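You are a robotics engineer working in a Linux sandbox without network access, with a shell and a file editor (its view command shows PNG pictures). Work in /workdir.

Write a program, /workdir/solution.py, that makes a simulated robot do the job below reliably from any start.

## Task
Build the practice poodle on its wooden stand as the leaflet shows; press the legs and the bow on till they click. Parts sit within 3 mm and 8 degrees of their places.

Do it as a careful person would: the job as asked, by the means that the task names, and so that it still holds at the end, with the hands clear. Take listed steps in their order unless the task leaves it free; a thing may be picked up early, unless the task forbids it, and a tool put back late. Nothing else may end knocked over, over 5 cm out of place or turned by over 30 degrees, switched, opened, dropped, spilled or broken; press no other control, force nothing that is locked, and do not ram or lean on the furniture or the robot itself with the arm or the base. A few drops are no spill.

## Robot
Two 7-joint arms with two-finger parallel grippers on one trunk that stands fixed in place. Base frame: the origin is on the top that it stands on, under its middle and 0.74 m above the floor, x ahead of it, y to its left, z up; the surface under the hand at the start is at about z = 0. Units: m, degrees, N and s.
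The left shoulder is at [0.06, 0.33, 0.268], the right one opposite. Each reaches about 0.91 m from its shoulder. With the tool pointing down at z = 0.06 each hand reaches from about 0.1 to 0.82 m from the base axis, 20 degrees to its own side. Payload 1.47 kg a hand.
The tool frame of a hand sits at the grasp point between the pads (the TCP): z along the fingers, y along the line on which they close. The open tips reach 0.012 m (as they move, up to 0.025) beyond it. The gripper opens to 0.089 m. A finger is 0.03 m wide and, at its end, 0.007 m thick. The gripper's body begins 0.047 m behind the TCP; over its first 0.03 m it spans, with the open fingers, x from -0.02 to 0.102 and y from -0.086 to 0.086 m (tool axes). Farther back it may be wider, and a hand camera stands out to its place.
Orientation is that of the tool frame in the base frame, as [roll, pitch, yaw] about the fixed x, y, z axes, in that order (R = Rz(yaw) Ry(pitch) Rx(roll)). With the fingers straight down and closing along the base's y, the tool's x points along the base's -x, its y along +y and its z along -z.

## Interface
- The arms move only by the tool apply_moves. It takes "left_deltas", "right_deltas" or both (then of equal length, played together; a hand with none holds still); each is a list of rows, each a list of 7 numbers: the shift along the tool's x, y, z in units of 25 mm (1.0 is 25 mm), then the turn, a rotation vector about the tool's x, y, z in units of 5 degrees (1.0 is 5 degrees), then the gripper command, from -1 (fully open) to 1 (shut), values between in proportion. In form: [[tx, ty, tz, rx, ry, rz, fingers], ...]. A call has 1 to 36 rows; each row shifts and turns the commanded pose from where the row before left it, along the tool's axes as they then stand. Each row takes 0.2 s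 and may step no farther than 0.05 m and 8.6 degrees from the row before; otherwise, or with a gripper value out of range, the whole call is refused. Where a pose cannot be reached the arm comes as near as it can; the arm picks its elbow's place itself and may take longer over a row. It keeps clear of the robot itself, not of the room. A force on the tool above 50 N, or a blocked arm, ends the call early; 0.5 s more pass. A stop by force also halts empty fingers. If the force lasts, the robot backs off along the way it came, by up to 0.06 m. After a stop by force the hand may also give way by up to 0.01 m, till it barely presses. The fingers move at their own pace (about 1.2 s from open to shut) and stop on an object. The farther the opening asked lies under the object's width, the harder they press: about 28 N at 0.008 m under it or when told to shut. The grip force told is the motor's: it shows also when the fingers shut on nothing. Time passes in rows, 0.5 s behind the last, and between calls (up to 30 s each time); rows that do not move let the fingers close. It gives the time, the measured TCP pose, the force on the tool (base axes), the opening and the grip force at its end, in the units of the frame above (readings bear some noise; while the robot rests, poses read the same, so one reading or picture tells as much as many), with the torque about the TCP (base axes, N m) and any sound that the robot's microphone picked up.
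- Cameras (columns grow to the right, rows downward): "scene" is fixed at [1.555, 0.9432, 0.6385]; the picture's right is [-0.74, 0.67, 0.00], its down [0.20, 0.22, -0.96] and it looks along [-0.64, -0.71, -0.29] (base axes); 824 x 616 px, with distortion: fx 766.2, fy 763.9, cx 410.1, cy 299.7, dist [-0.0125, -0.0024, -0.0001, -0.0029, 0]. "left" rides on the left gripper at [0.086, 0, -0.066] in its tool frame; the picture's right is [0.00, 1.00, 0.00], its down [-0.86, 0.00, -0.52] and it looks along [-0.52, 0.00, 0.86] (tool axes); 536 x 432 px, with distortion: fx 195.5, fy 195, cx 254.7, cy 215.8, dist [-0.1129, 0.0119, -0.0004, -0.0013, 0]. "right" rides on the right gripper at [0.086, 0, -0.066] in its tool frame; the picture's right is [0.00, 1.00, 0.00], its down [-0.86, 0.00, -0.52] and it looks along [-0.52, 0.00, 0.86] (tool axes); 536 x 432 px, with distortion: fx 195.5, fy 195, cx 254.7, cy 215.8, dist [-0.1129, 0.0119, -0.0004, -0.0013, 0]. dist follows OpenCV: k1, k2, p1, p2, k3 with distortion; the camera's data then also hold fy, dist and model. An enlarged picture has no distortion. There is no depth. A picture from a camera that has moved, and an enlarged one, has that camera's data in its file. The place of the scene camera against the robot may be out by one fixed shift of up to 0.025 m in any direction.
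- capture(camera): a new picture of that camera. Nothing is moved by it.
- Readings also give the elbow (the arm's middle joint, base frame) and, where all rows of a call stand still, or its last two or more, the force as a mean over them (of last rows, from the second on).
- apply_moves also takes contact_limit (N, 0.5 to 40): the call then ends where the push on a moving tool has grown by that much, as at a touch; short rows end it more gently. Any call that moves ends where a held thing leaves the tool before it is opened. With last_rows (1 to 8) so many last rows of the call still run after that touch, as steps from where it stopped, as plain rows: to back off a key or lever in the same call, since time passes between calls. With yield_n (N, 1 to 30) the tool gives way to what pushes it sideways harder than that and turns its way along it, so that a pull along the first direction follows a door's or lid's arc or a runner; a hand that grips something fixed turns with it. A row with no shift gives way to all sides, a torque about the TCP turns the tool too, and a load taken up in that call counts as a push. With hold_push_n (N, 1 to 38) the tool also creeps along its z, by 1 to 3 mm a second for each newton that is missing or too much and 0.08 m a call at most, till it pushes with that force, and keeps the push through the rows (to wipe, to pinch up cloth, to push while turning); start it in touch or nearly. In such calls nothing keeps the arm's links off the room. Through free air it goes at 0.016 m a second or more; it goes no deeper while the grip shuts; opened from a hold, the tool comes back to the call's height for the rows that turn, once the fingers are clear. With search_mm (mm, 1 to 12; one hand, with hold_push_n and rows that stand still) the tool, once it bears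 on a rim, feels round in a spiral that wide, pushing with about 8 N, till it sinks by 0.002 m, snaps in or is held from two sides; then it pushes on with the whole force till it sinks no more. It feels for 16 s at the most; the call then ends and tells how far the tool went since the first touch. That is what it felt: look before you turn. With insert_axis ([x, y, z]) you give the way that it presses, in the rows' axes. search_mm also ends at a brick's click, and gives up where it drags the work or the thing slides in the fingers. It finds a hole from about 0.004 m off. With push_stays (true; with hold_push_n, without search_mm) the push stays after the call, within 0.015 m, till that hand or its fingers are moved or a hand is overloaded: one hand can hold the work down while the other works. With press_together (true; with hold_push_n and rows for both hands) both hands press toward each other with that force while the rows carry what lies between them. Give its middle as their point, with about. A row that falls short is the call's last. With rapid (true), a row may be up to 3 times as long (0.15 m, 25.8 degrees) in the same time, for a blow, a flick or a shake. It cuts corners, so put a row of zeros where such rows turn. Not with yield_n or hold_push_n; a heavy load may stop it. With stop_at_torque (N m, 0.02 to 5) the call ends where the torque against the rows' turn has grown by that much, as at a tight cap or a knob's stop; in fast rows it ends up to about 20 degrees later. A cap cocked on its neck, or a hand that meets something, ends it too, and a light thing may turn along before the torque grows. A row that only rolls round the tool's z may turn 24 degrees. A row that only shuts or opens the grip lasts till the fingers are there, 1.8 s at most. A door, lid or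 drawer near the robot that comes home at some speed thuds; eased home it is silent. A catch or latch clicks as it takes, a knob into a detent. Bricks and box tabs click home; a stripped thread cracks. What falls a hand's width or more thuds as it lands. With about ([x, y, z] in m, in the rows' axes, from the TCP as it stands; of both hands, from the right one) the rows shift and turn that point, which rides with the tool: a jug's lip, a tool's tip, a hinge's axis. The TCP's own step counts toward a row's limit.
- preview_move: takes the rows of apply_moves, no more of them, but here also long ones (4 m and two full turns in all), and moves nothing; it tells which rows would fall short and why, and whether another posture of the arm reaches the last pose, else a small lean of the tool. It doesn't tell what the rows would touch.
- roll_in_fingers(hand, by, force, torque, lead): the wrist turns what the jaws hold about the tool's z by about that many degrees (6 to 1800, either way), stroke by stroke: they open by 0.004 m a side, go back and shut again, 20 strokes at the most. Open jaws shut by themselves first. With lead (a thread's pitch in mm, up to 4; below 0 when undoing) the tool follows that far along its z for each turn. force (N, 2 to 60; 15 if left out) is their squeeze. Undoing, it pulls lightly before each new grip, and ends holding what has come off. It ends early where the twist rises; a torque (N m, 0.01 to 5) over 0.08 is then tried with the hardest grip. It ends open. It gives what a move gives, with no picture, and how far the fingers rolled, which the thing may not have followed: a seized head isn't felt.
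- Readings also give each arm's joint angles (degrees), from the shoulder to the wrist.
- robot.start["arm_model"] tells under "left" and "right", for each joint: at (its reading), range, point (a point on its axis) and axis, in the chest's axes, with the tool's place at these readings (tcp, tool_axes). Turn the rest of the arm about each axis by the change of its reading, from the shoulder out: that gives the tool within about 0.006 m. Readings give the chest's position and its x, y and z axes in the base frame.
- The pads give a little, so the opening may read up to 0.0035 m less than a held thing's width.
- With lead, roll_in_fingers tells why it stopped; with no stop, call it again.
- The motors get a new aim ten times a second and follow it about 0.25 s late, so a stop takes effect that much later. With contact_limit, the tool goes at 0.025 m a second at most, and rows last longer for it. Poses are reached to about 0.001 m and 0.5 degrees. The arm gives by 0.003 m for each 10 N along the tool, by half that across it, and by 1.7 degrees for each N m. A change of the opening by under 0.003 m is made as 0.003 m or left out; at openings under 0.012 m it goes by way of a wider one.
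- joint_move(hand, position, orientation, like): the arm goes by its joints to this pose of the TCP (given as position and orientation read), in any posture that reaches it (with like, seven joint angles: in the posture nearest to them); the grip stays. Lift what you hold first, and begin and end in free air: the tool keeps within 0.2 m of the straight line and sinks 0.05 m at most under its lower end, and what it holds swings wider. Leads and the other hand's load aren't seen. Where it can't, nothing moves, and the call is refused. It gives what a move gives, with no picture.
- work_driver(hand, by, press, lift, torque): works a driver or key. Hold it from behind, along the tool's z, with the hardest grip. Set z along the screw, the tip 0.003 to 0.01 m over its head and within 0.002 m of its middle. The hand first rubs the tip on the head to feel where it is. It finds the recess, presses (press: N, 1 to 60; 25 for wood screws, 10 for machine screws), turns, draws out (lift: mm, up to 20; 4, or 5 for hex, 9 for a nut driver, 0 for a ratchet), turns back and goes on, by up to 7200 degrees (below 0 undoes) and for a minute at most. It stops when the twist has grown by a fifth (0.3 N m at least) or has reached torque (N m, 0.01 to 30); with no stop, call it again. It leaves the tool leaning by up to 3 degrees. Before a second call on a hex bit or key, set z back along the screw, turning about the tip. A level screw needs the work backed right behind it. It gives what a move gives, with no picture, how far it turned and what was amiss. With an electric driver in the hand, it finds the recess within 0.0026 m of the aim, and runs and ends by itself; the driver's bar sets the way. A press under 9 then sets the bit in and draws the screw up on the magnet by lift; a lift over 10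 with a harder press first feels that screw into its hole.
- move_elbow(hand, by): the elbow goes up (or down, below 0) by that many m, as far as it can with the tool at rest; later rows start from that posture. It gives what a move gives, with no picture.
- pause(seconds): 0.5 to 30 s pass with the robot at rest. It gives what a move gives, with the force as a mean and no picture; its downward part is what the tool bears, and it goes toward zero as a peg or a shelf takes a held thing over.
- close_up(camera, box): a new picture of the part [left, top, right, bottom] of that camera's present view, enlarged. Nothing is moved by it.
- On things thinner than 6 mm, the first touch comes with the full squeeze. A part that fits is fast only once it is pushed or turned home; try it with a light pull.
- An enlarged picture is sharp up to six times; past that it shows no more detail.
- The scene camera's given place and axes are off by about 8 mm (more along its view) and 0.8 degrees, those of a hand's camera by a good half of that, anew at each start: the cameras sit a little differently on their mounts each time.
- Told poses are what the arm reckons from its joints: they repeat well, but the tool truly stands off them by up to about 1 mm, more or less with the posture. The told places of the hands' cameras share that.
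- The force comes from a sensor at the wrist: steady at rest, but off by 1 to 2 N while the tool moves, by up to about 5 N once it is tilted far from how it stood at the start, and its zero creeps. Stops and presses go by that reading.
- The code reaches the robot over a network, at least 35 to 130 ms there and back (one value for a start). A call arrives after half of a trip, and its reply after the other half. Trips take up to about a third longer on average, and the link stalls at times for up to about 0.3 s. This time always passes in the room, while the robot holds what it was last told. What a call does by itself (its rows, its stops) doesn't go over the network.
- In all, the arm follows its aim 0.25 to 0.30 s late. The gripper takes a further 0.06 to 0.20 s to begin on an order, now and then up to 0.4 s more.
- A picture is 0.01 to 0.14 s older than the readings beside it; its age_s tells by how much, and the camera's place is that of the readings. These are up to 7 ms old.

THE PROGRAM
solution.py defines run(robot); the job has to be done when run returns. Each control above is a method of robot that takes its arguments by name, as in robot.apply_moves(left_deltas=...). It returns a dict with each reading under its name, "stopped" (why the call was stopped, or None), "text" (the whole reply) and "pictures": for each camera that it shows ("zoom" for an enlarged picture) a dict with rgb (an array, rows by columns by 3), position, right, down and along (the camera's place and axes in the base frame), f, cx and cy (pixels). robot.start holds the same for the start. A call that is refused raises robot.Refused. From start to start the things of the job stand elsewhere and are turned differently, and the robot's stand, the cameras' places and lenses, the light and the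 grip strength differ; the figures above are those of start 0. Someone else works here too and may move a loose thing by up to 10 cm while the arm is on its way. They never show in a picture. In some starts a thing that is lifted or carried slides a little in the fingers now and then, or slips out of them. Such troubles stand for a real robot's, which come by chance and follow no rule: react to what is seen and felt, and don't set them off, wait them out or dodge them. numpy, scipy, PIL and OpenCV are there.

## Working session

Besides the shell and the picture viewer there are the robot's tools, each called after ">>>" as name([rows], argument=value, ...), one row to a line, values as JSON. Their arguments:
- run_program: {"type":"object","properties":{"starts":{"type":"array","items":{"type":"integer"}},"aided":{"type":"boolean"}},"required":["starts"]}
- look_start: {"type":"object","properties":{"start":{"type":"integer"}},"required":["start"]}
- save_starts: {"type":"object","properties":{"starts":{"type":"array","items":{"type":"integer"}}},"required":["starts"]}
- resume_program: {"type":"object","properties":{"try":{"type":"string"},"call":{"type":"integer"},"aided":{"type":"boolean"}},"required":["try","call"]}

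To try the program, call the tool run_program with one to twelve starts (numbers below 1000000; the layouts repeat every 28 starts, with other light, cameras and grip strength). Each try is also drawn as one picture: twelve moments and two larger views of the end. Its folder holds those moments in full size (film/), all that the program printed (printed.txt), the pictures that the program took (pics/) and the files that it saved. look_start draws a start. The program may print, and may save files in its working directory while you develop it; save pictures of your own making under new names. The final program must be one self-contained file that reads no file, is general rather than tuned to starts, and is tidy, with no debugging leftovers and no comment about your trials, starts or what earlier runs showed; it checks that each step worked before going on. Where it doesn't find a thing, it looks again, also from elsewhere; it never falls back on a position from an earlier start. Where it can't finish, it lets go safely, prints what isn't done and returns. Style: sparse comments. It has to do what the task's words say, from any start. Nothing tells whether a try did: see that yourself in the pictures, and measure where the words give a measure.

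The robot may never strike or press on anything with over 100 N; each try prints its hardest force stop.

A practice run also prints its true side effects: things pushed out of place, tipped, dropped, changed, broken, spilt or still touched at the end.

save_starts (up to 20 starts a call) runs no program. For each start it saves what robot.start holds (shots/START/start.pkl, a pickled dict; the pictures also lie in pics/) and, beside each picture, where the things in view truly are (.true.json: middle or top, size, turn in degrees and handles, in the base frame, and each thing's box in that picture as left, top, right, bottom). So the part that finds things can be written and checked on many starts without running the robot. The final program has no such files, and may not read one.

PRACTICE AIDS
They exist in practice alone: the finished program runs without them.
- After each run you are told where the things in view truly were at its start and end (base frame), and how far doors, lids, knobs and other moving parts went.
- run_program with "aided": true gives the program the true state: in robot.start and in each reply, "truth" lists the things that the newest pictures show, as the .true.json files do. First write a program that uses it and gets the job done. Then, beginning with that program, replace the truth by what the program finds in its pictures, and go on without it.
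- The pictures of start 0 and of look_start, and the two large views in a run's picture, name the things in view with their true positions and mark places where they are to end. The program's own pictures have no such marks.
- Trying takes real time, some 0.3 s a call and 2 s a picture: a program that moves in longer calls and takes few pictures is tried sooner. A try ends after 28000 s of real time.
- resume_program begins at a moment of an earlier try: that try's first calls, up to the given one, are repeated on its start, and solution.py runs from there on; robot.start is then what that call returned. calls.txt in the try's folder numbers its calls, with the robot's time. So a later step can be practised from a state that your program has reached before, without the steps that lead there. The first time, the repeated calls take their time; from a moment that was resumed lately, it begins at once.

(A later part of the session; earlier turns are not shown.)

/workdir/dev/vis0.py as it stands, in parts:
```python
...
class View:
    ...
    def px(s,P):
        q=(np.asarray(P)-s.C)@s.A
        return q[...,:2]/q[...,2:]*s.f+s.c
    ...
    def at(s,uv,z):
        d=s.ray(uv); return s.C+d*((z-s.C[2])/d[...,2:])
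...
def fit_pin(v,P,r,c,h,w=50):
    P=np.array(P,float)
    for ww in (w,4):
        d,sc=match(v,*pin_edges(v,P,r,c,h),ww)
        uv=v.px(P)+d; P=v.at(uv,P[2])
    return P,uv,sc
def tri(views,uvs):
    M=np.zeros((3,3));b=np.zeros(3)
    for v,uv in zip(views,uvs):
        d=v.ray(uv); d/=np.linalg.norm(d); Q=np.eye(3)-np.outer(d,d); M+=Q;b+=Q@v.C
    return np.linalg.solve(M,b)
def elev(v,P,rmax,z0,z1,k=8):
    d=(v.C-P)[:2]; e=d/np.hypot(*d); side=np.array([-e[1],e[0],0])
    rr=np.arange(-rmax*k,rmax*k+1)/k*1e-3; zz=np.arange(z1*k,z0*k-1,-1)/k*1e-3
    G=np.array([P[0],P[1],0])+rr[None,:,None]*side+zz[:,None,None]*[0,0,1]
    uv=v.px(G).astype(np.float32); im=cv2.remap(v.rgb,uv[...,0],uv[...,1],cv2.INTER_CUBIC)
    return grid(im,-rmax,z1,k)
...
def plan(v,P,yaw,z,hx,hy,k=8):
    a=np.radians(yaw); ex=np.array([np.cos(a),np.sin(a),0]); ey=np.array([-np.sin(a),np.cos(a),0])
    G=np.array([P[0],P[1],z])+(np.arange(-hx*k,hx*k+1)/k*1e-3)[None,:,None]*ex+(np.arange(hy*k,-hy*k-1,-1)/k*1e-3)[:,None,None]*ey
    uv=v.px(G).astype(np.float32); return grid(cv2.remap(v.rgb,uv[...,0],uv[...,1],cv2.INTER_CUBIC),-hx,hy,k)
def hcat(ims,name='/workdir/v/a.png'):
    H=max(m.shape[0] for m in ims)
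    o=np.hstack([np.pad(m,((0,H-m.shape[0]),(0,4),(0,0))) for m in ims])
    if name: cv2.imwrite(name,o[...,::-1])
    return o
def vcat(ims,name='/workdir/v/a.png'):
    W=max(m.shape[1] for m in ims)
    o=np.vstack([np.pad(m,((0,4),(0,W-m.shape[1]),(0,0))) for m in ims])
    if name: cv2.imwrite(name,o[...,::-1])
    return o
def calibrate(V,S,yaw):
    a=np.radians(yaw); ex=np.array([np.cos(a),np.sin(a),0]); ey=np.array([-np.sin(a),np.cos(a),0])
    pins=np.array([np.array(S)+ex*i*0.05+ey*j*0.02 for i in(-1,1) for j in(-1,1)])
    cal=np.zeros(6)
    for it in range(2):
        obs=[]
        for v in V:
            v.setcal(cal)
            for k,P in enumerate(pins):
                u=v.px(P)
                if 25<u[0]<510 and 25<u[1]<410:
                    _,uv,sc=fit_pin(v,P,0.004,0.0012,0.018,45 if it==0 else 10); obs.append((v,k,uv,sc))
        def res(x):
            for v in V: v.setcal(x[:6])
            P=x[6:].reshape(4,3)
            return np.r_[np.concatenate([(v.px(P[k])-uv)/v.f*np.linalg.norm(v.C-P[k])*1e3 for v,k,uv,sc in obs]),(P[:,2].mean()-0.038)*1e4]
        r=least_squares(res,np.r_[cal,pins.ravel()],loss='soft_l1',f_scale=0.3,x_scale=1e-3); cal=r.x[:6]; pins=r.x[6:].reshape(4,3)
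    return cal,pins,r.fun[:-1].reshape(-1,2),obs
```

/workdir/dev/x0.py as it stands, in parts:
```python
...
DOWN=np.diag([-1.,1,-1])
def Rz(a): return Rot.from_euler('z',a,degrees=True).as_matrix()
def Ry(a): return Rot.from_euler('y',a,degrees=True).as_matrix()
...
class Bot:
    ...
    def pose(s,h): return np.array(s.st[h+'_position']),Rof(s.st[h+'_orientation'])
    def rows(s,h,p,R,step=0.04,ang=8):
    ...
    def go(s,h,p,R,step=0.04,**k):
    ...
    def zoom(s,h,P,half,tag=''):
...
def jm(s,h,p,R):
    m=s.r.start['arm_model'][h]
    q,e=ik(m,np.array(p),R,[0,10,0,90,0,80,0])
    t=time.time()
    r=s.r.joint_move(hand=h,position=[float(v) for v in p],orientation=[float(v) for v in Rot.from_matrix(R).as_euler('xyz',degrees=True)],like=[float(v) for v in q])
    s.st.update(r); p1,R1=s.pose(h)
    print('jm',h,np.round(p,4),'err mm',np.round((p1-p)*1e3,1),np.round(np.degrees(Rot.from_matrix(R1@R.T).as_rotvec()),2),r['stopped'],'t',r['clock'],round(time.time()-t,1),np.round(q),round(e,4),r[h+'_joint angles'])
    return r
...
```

```bash
cd /workdir; cat > /tmp/c.py <<'E'
import sys; sys.path.insert(0,'/workdir/dev')
from vis0 import *
import vis0
np.set_printoptions(precision=2,suppress=True,linewidth=150)
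L=pickle.load(open('/workdir/runs/007_start7/log.pkl','rb'))
print([(i,z['tag']) for i,z in enumerate(L)])
for h in('left','right'):
    V=[View(z) for z in L if z['tag']=='cal' and z['h']==h]
    cal,pins,res,obs=calibrate(V,[0.486,0.092,0.038],91)
    print(cal[:3]*1e3,np.degrees(cal[3:]), pins[:,2]*1e3, pins.mean(0)*1e3)
    print([float(round(np.linalg.norm(pins[i]-pins[j])*1e3,2)) for i in range(4) for j in range(i)])
    print(np.array([res[[o[0] is v for o in obs]].mean(0) for v in V]).T)
    np.save(f'/workdir/dev/cal7{h}.npy',cal)
ims=[]
for i,z in enumerate(L):
    if z['h']=='left' and z['tag']!='cal':
        m=z['rgb'][:432].copy(); cv2.putText(m,str(i),(3,15),0,0.6,(255,255,0)); ims.append(m)
ims+=[ims[0]*0]*(-len(ims)%4)
vcat([hcat([cv2.resize(m,None,fx=.75,fy=.75,interpolation=cv2.INTER_AREA) for m in ims[i:i+4]],None) for i in range(0,len(ims),4)])
E
sed -i 's/ex\*i\*0.05+/ex*i*0.048+/' dev/vis0.py; python3 /tmp/c.py
```

```text
[(0, 'cal'), (1, 'cal'), (2, 'cal'), (3, 'cal'), (4, 'cal'), (5, 'cal'), (6, 'cal'), (7, 'headtop'), (8, 'headside'), (9, 'headfront'), (10, 'eartop'), (11, 'earside'), (12, 'rufftop'), (13, 'ruffside'), (14, 'collartop'), (15, 'collarside'), (16, 'topknottop'), (17, 'topknotside'), (18, 'bowtop'), (19, 'bowside'), (20, 'bowfront'), (21, 'bowback'), (22, 'cal'), (23, 'cal'), (24, 'cal'), (25, 'cal'), (26, 'cal'), (27, 'cal'), (28, 'cal'), (29, 'legtop'), (30, 'legside'), (31, 'legside'), (32, 'ankletop'), (33, 'ankleside'), (34, 'ankleside'), (35, 'balltop'), (36, 'ballside'), (37, 'rosettetop'), (38, 'rosetteside'), (39, 'bodytop'), (40, 'bodyside'), (41, 'bodyside')]
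[ 1.13 -5.15  0.49] [ 0.37 -0.01 -0.  ] [38.04 37.98 38.06 37.92] [487.08  92.07  38.  ]
[40.12, 96.08, 104.13, 104.11, 96.1, 40.08]
[[ 0.04 -0.09  0.05  0.12 -0.12 -0.   -0.  ]
 [-0.02 -0.02 -0.01  0.04 -0.36  0.02  0.34]]
[-0.08 -2.56  1.89] [ 0.19 -0.61  0.27] [37.95 37.95 38.07 38.02] [485.57  92.38  38.  ]
[40.06, 96.07, 104.09, 104.09, 96.08, 40.04]
[[ 0.08 -0.    0.04 -0.07  0.06 -0.01 -0.1 ]
 [ 0.08 -0.1   0.12 -0.14  0.02  0.01 -0.01]]
```

View /workdir/v/a.png

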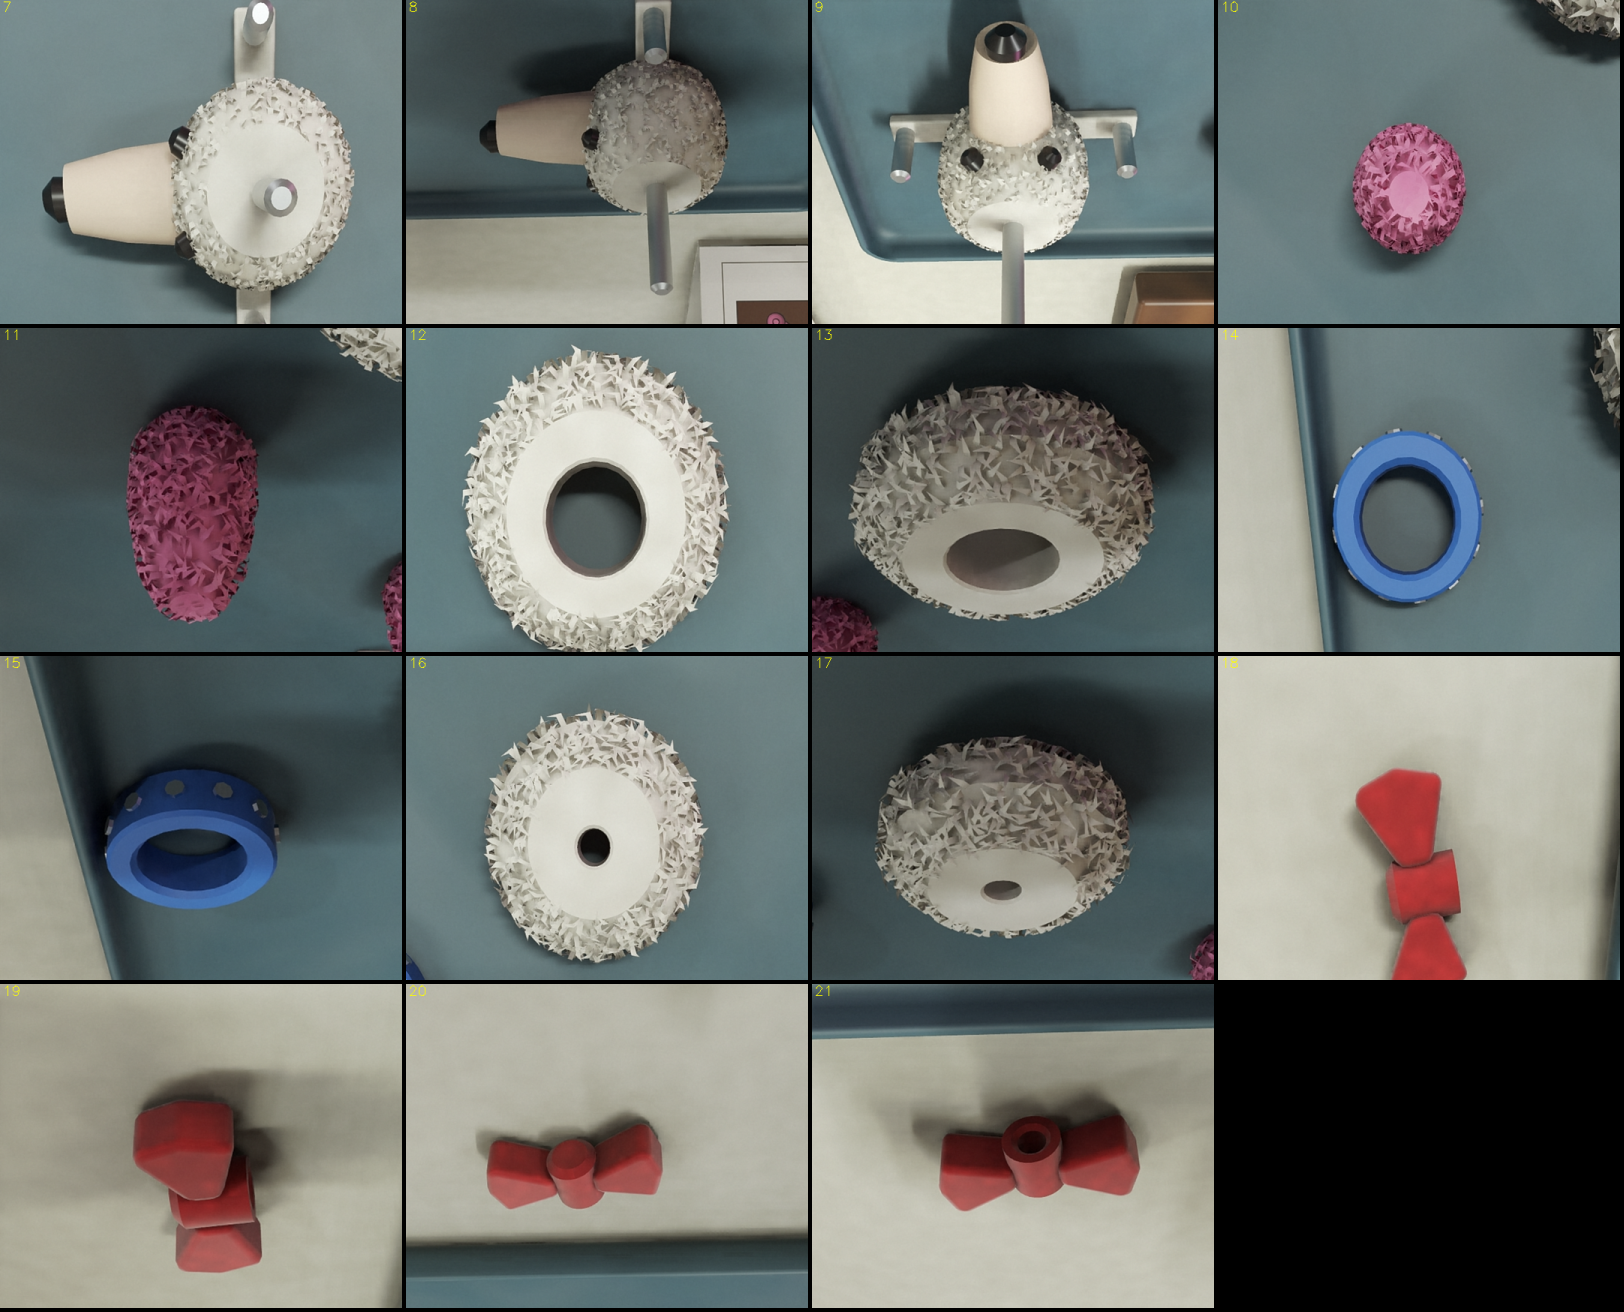

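```bash
cd /workdir; cat > /tmp/d.py <<'E'
import sys; sys.path.insert(0,'/workdir/dev')
from vis0 import *
np.set_printoptions(precision=2,suppress=True,linewidth=150)
L=pickle.load(open('/workdir/runs/007_start7/log.pkl','rb'))
V=[View(z,np.load(f'/workdir/dev/cal7{z["h"]}.npy')) for z in L]
def T(pairs,r=None,c=0.0012,h=0.008):
    vs=[V[i] for i,_ in pairs]; uv=[np.array(u,float)/0.75 for _,u in pairs]
    P=tri(vs,uv)
    if r:
        for it in range(2):
            uv=[fit_pin(v,v.at(u,P[2]),r,c,h,5)[1] for v,u in zip(vs,uv)]; P=tri(vs,uv)
    print(P*1e3,[np.round(v.px(P)-u,1) for v,u in zip(vs,uv)]); return P
hp=T([(7,(281,198)),(8,(255,289))],0.003)
e1=T([(7,(261,13)),(8,(250,57)),(9,(89,177))],0.003)
e2=V[9].at(np.array([315,172])/.75,e1[2]); e2=fit_pin(V[9],e2,0.003,0.0012,0.01,6)[0]; print(e2*1e3,np.linalg.norm(e1-e2),(e1+e2)/2-hp)
ear=T([(10,(191,193)),(11,(193,277))])
ruff=T([(12,(594,190)),(13,(190,232))])
col=T([(14,(190,190)),(15,(192,199))])
tk=T([(16,(188,191)),(17,(190,234))])
bow=T([(18,(206,229)),(20,(168,205)),(21,(221,191))])
d=e1-e2; yaw=np.degrees(np.arctan2(d[1],d[0]))+90; print(yaw)
a=hcat([elev(V[8],hp,58,-5,85,6),elev(V[9],hp,45,-5,85,6),elev(V[11],ear,16,-5,52,9)],None)
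b=hcat([elev(V[13],ruff,32,-12,40,7),elev(V[15],col,20,-10,28,10),elev(V[17],tk,27,-10,38,8)],None)
vcat([a,b])
a=hcat([plan(V[12],ruff,0,0.027,30,30,7),plan(V[14],col,0,0.015,18,18,11),plan(V[16],tk,0,0.026,25,25,8)],None)
b=hcat([plan(V[18],bow,12,0.008,30,16,14),plan(V[7],hp,yaw,0.047,24,24,9)],None)
vcat([a,b],'/workdir/v/b.png')
E
sed -i 's/(12,(594,190))/(12,(594,190))/' /tmp/d.py; python3 /tmp/d.py
```

```text
[373.21 288.3   76.82] [array([-0.4,  0. ]), array([0.3, 0. ])]
[380.48 290.23  22.99] [array([-12. , 192.9]), array([-9.6, 79.9]), array([182.3, -18.8])]
[408.29 285.78  22.99] 0.02816716008053136 [ 0.02 -0.   -0.05]
[504.78 341.33  45.28] [array([2.7, 0.1]), array([-2.9, -0. ])]
[575.72 266.02  58.96] [array([-291.7, -112.8]), array([253.5, 172. ])]
[526.92 462.56  13.51] [array([1.6, 0. ]), array([-1.8,  0. ])]
[561.49 400.75  25.67] [array([1.6, 0. ]), array([-1.9,  0. ])]
[408.72 526.57  12.22] [array([0.4, 2.9]), array([ 4.2, -0.6]), array([2.3, 0.6])]
260.90406174986833
```

View /workdir/v/a.png

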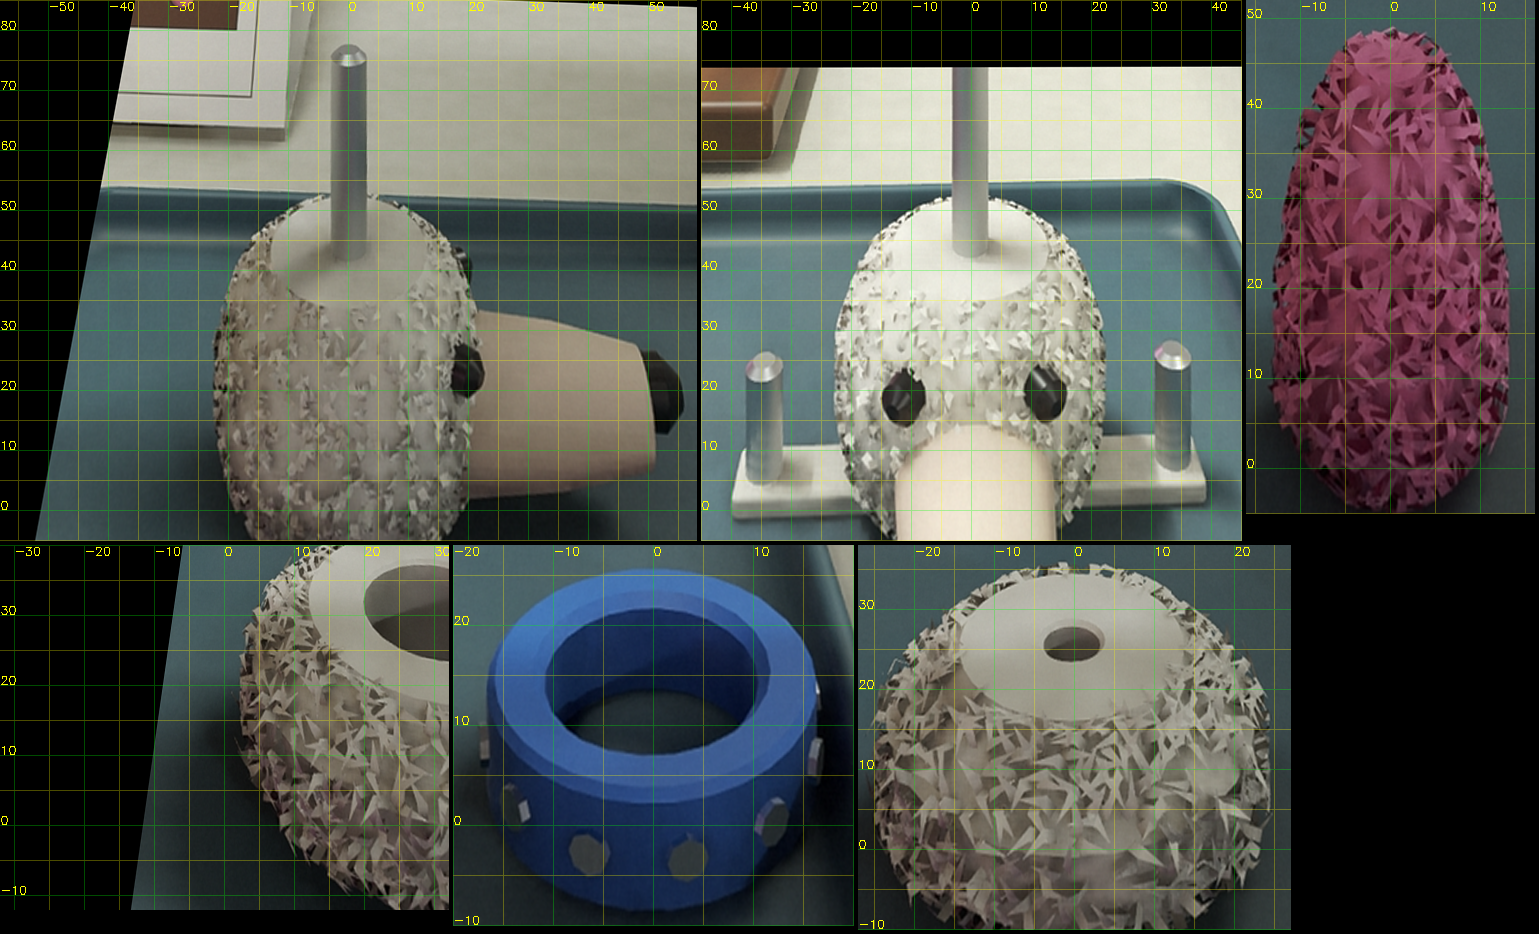

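```bash
cd /workdir; sed -i 's/(12,(594,190))/(12,(189,190))/; s/(9,(89,177))\],0.003/(9,(315,172))],0.003/; s/np.array(\[315,172\])/np.array([89,177])/' /tmp/d.py
cat >> /tmp/d.py <<'E'
ims=[]
for i,z in enumerate(L):
    if z['h']=='right' and z['tag']!='cal' and i<39:
        m=z['rgb'][:432].copy(); cv2.putText(m,str(i),(3,15),0,0.6,(255,255,0)); ims.append(m)
ims+=[ims[0]*0]*(-len(ims)%4)
vcat([hcat([cv2.resize(m,None,fx=.75,fy=.75,interpolation=cv2.INTER_AREA) for m in ims[i:i+4]],None) for i in range(0,len(ims),4)],'/workdir/v/c.png')
E
python3 /tmp/d.py
```

```text
[373.21 288.3   76.82] [array([-0.4,  0. ]), array([0.3, 0. ])]
[407.46 289.7   26.  ] [array([-0.6, -0.2]), array([0.6, 0.1]), array([-0.1, -0.1])]
[339.41 286.9   26.  ] 0.06810555380896276 [ 0.    0.   -0.05]
[504.78 341.33  45.28] [array([2.7, 0.1]), array([-2.9, -0. ])]
[563.8  295.89  27.09] [array([0.8, 0. ]), array([-0.9,  0. ])]
[526.92 462.56  13.51] [array([1.6, 0. ]), array([-1.8,  0. ])]
[561.49 400.75  25.67] [array([1.6, 0. ]), array([-1.9,  0. ])]
[408.72 526.57  12.22] [array([0.4, 2.9]), array([ 4.2, -0.6]), array([2.3, 0.6])]
92.35943502737172
```

View /workdir/v/b.png

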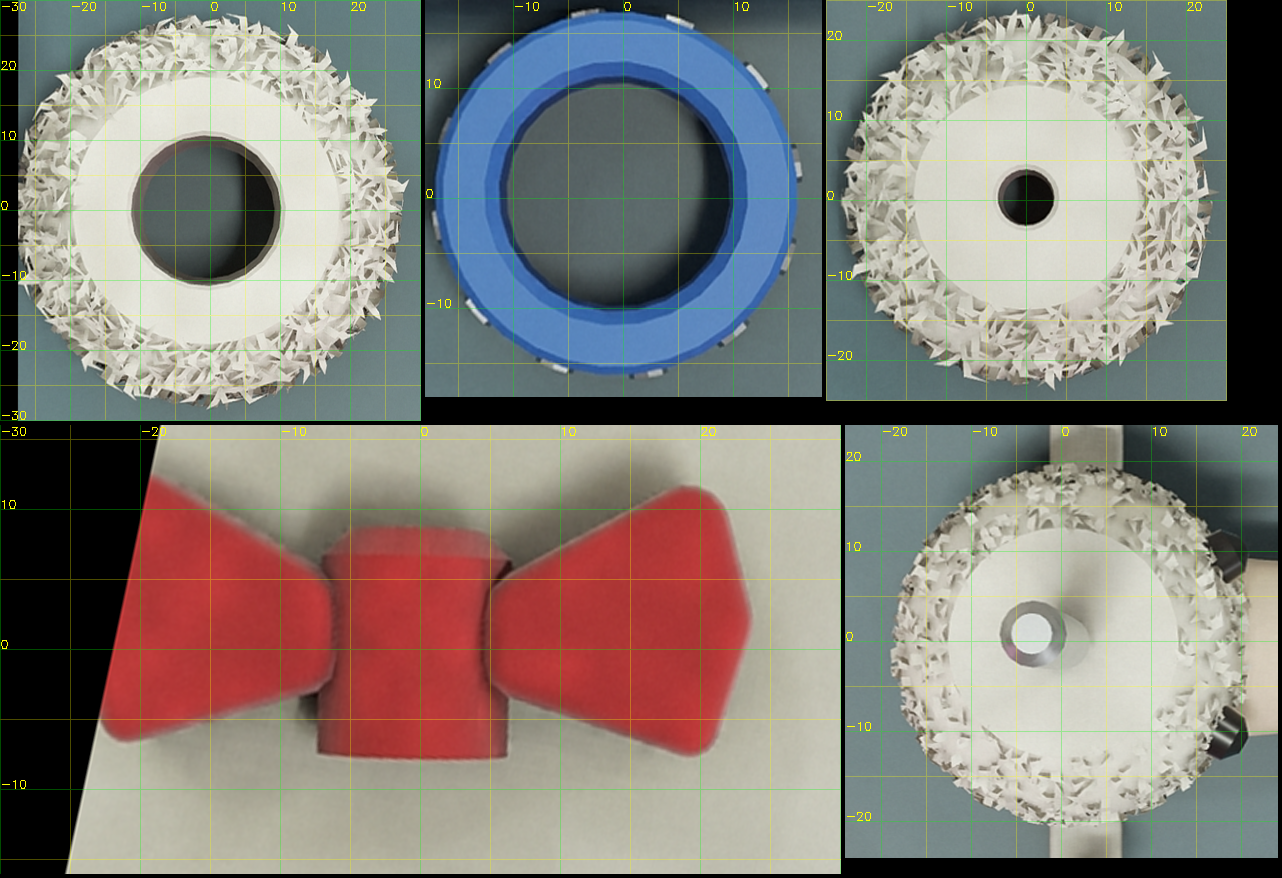

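View /workdir/v/c.png

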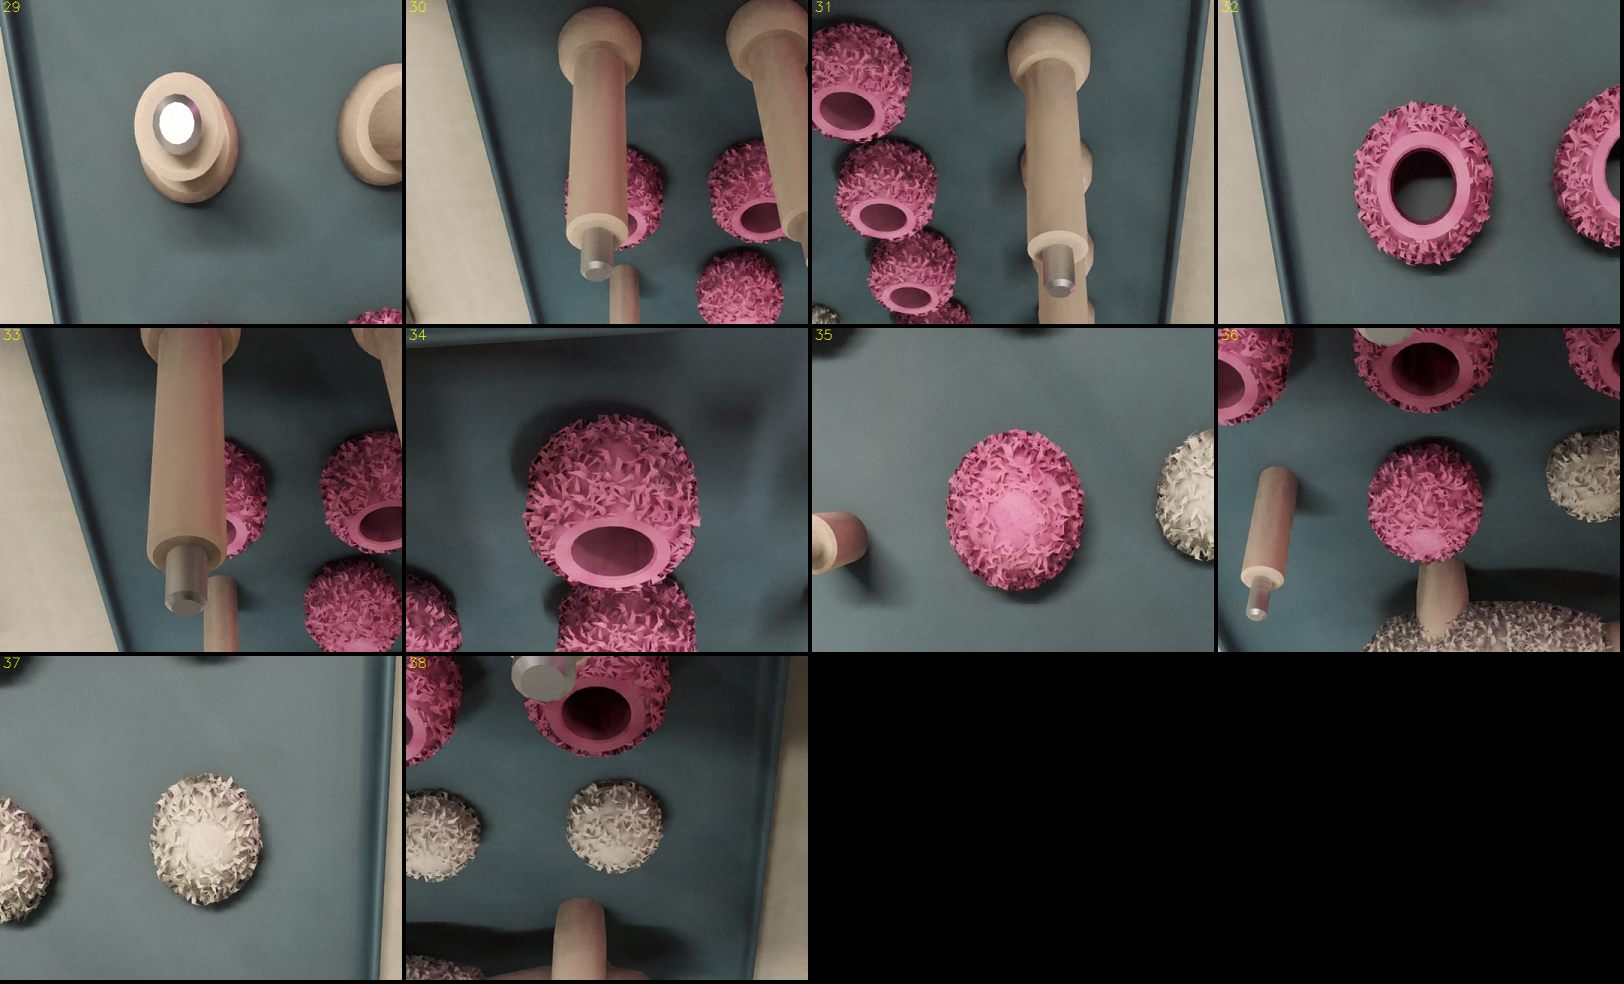

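```bash
cd /workdir; python3 - <<'E'
s=open('/tmp/d.py').read()
s=s[:s.index('hp=T(')]+'''
leg=T([(29,(177,123)),(30,(190,271)),(31,(248,288)),(33,(184,273))],0.004)
ank=T([(32,(205,185)),(34,(206,223))])
ball=T([(35,(203,188)),(36,(205,212))])
ros=T([(37,(206,192)),(38,(208,194))])
print(V[37].at(np.array([206,183])/.75,0.012))
a=hcat([elev(V[31],leg,16,-8,112,7),vcat([elev(V[34],ank,20,-10,42,8),elev(V[36],ball,20,-8,44,8)],None),vcat([elev(V[38],ros,17,-8,32,10),plan(V[32],ank,0,0.031,19,19,11)],None),vcat([elev(V[13],np.array([.5638,.2959,.027]),32,-12,42,7),elev(V[21],np.array([.4087,.5266,.012]),27,-8,22,9)],None)])
'''
exec(s)
E
```

```text
[ 605.78 -102.49  100.32] [array([ 3.3, -1.9]), array([ 0.2, -2.9]), array([ 0.5, -3. ]), array([-0.9,  7.9])]
[ 541.16 -107.18   30.15] [array([0., 1.]), array([ 1., -0.])]
[ 481.38 -160.91   34.74] [array([-3.4, -0. ]), array([2.8, 0. ])]
[ 488.16 -276.04   20.47] [array([-0.1,  0. ]), array([0.1, 0. ])]
[ 0.49 -0.28  0.01]
```

View /workdir/v/a.png

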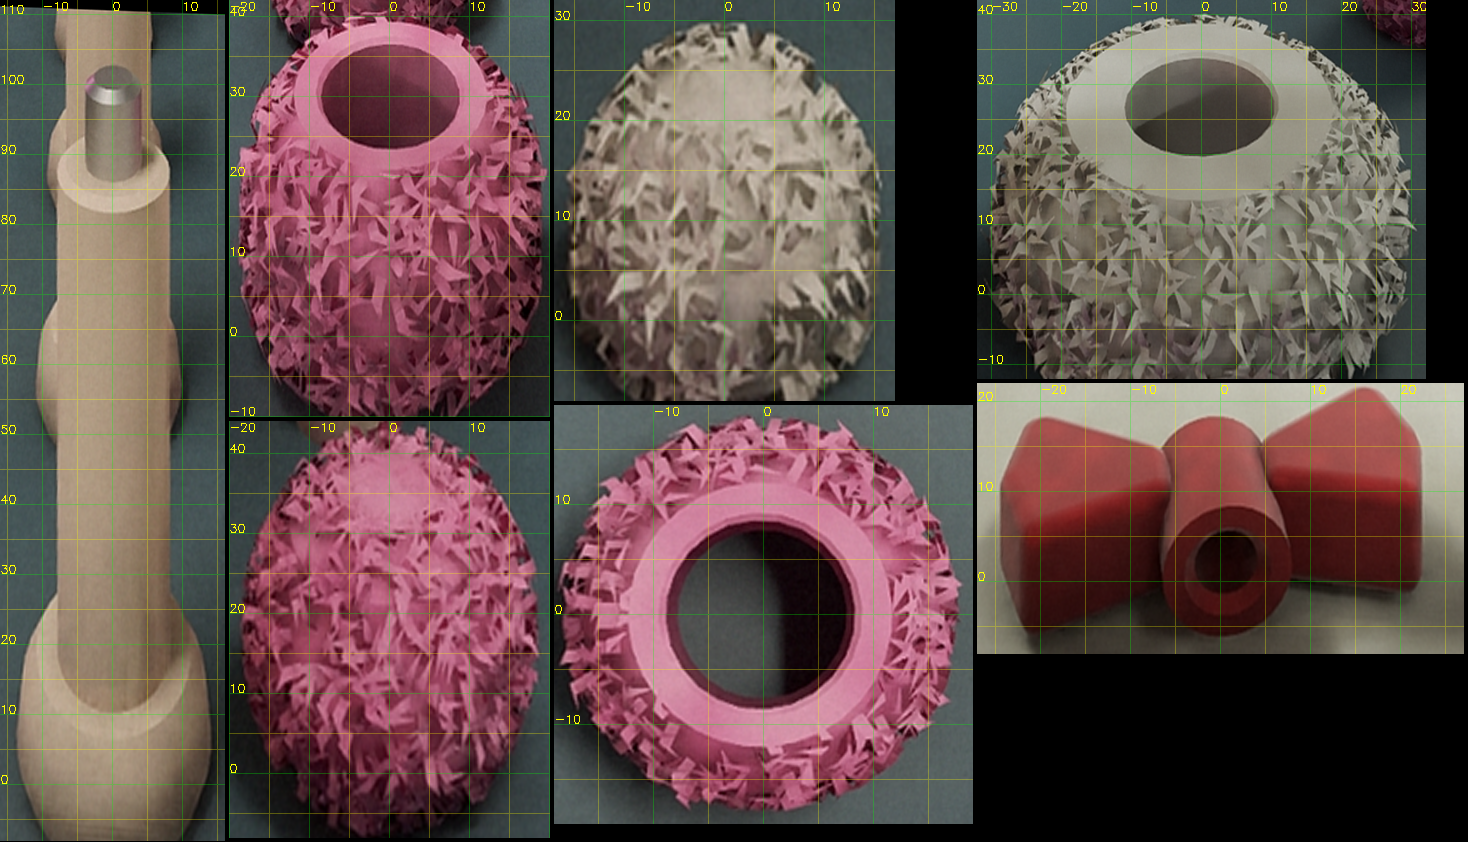

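```bash
cd /workdir; cat > /tmp/e.py <<'E'
import pickle,cv2,numpy as np,json
np.set_printoptions(precision=2,suppress=True,linewidth=170)
def px(c,P):
    q=(P-c['position'])@np.array([c['right'],c['down'],c['along']]).T
    n=q[...,:2]/q[...,2:]; r2=np.minimum((n*n).sum(-1,keepdims=True),9); k=c['dist']
    return n*(1+k[0]*r2+k[1]*r2*r2)*[c['f'],c['fy']]+[c['cx'],c['cy']]
def ortho(c,z=0):
    X,Y=np.meshgrid(np.arange(0.1,0.75,0.003),np.arange(-0.5,0.6,0.003),indexing='ij')
    uv=px(c,np.dstack([X,Y,X*0+z])).astype(np.float32)
    return cv2.remap(c['rgb'],uv[...,0],uv[...,1],cv2.INTER_LINEAR)
S={}; ims=[]
for i in range(28):
    s=pickle.load(open(f'/workdir/shots/{i}/start.pkl','rb'))
    for h in('left','right'):
        c=s['pictures'][h]; o=ortho(c).reshape(-1,3).astype(float); g=o.sum(1); w=np.median(o[g>np.percentile(g[g>0],50)],0)
        I=c['rgb']/w*200
        if h=='left': ims.append(cv2.resize(np.clip(ortho(c)/w*200,0,255).astype(np.uint8),None,fx=.85,fy=.85,interpolation=cv2.INTER_AREA))
        if (i,h) in((6,'right'),(14,'right')): continue
        T={t['name']:t for t in json.load(open(f'/workdir/shots/{i}/pics/000_scene.true.json'))['things']}
        def rel(n,dx,dy,z):
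            t=T[n]; a=np.radians(t['yaw']); return np.array([t['centre'][0]+dx*np.cos(a)-dy*np.sin(a),t['centre'][1]+dx*np.sin(a)+dy*np.cos(a),z])
        pts={'wood':rel('poodle stand',0,0,0.018),'wood2':rel('poodle stand',0.08,0.04,0.018),'wood3':rel('poodle stand',-0.08,-0.04,0.018)}
        if h=='right': pts.update(tan=rel('poodle body',-0.025,0,0.06),fur=rel('poodle body',0.01,0,0.07),pink=rel('tail pompom',0,0,0.025),ros=rel('hip rosette',0,0,0.015),tray=rel('poodle body',0.095,0,0.004),tray2=rel('hip rosette',-0.03,0,0.004))
        else: pts.update(ear=rel('poodle ear',0,0,0.025),snout=rel('poodle head',0.018,0,0.03),tray3=rel('neck ruff',0,0.055,0.004),knot=rel('topknot',0.012,0,0.022))
        pts['table']=rel('poodle stand',0,0.09,0)
        for k,P in pts.items():
            u,v=np.round(px(c,P)).astype(int)
            if 2<u<530 and 2<v<280:
                m=I[v-1:v+2,u-1:u+2].mean((0,1))+8; S.setdefault(k,[]).append([np.log(m[0]/m[1]),np.log(m[2]/m[1]),m.mean()])
for k,v in S.items(): print(k,len(v),np.percentile(v,[0,10,50,90,100],axis=0).T.round(2).tolist())
ims+=[ims[0]*0]*2
cv2.imwrite('/workdir/v/a.png',np.vstack([np.hstack(ims[i:i+5]) for i in range(0,30,5)])[...,::-1])
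E
python3 /tmp/e.py
```

```text
wood 54 [[0.11, 0.14, 0.2, 0.23, 0.28], [-0.28, -0.2, -0.15, -0.09, -0.05], [108.89, 121.56, 130.03, 147.09, 153.9]]
wood2 54 [[0.05, 0.08, 0.19, 0.28, 0.34], [-0.28, -0.25, -0.15, -0.03, -0.01], [89.9, 109.55, 126.95, 169.22, 181.17]]
wood3 54 [[0.06, 0.12, 0.21, 0.28, 0.3], [-0.24, -0.2, -0.13, -0.07, -0.01], [91.56, 95.53, 120.52, 137.38, 165.57]]
ear 28 [[0.3, 0.5, 0.6, 0.66, 0.71], [0.26, 0.27, 0.32, 0.36, 0.38], [90.97, 97.78, 112.99, 139.85, 166.96]]
snout 27 [[-0.03, 0.01, 0.04, 0.04, 0.06], [-0.07, -0.03, -0.02, 0.0, 0.04], [148.78, 194.61, 217.54, 224.99, 226.74]]
tray3 28 [[-0.28, -0.26, -0.24, -0.21, -0.2], [0.08, 0.09, 0.11, 0.13, 0.16], [110.01, 118.4, 128.06, 135.66, 150.29]]
knot 27 [[-0.02, -0.01, 0.0, 0.01, 0.07], [-0.04, -0.0, 0.01, 0.02, 0.03], [46.34, 192.73, 211.45, 227.73, 235.81]]
table 54 [[-0.02, -0.01, -0.01, -0.0, 0.0], [-0.01, -0.01, -0.0, 0.01, 0.01], [200.31, 206.49, 213.2, 220.15, 230.7]]
tan 26 [[0.03, 0.04, 0.04, 0.05, 0.06], [-0.06, -0.06, -0.03, -0.02, -0.02], [179.58, 187.97, 204.31, 214.03, 215.69]]
fur 26 [[-0.01, -0.0, 0.0, 0.02, 0.02], [-0.02, -0.02, -0.0, 0.0, 0.01], [158.22, 174.55, 186.59, 198.8, 204.19]]
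pink 26 [[0.33, 0.38, 0.44, 0.51, 0.56], [0.18, 0.26, 0.28, 0.32, 0.32], [126.95, 146.69, 166.13, 178.9, 188.25]]
ros 26 [[-0.01, -0.01, 0.0, 0.02, 0.02], [-0.04, -0.02, -0.0, 0.01, 0.01], [144.69, 164.09, 188.21, 207.94, 215.97]]
tray 26 [[-0.25, -0.23, -0.2, -0.17, -0.16], [0.07, 0.09, 0.11, 0.13, 0.14], [108.99, 111.92, 120.2, 131.34, 141.58]]
tray2 26 [[-0.24, -0.21, -0.19, -0.17, -0.1], [0.07, 0.08, 0.11, 0.14, 0.16], [91.88, 96.31, 102.7, 114.79, 120.36]]
```

View /workdir/v/a.png

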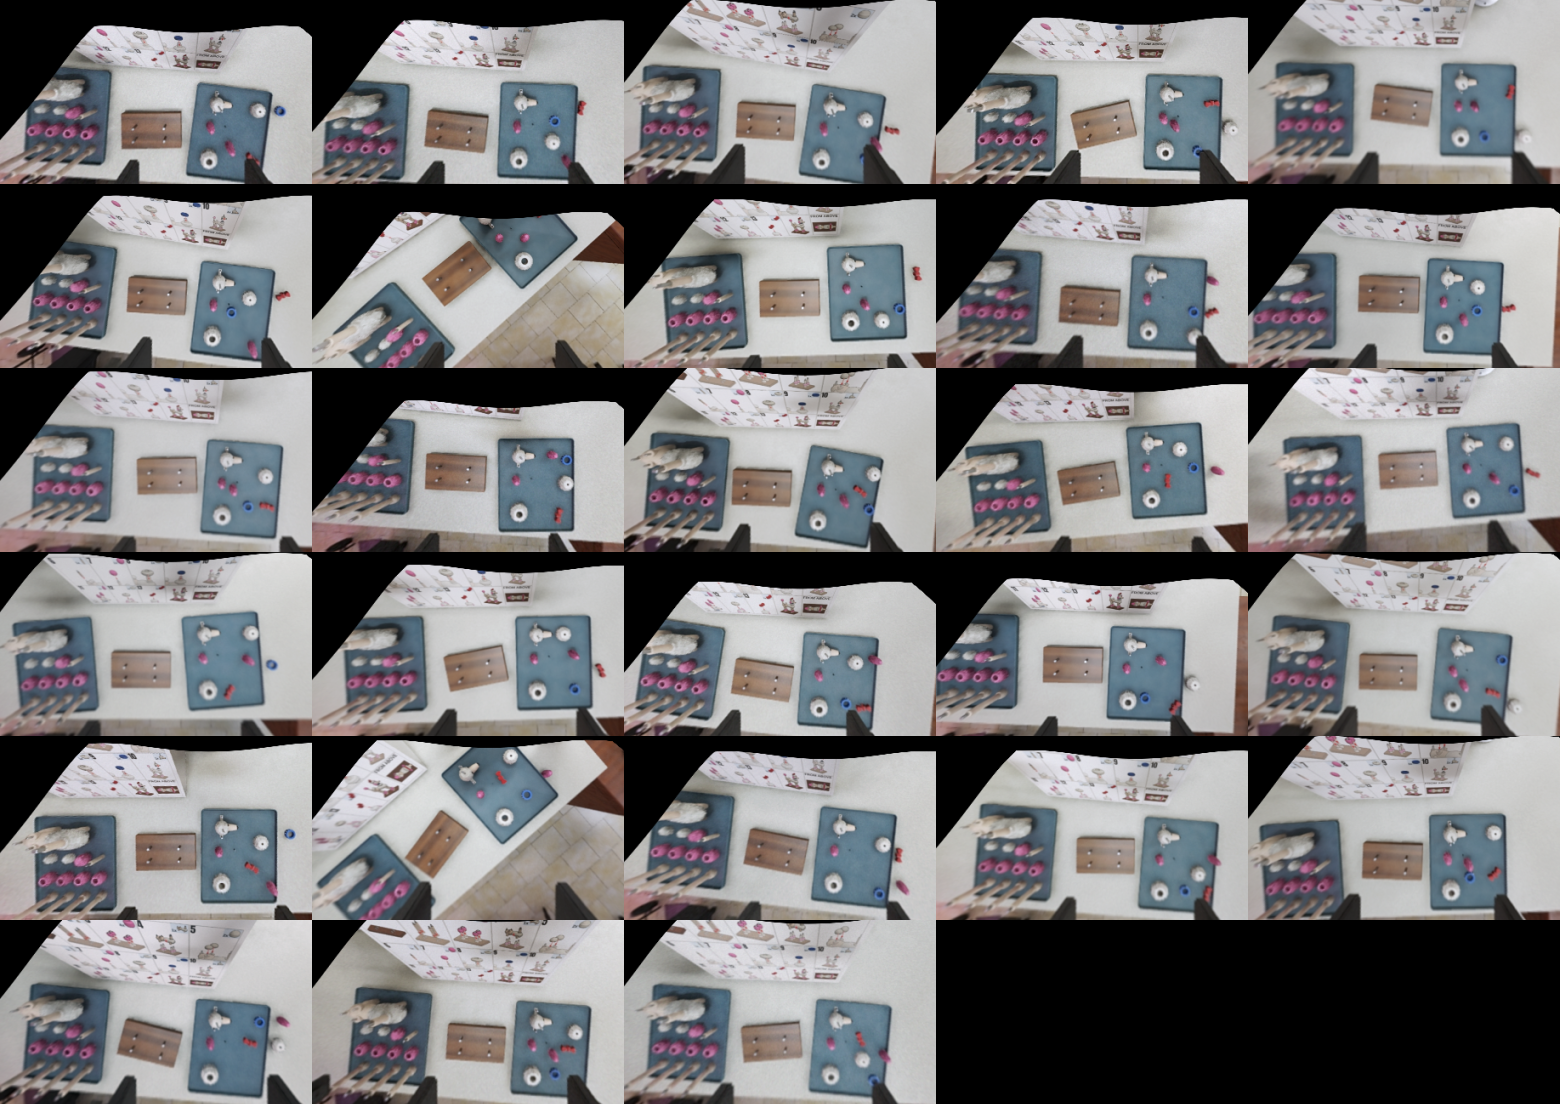

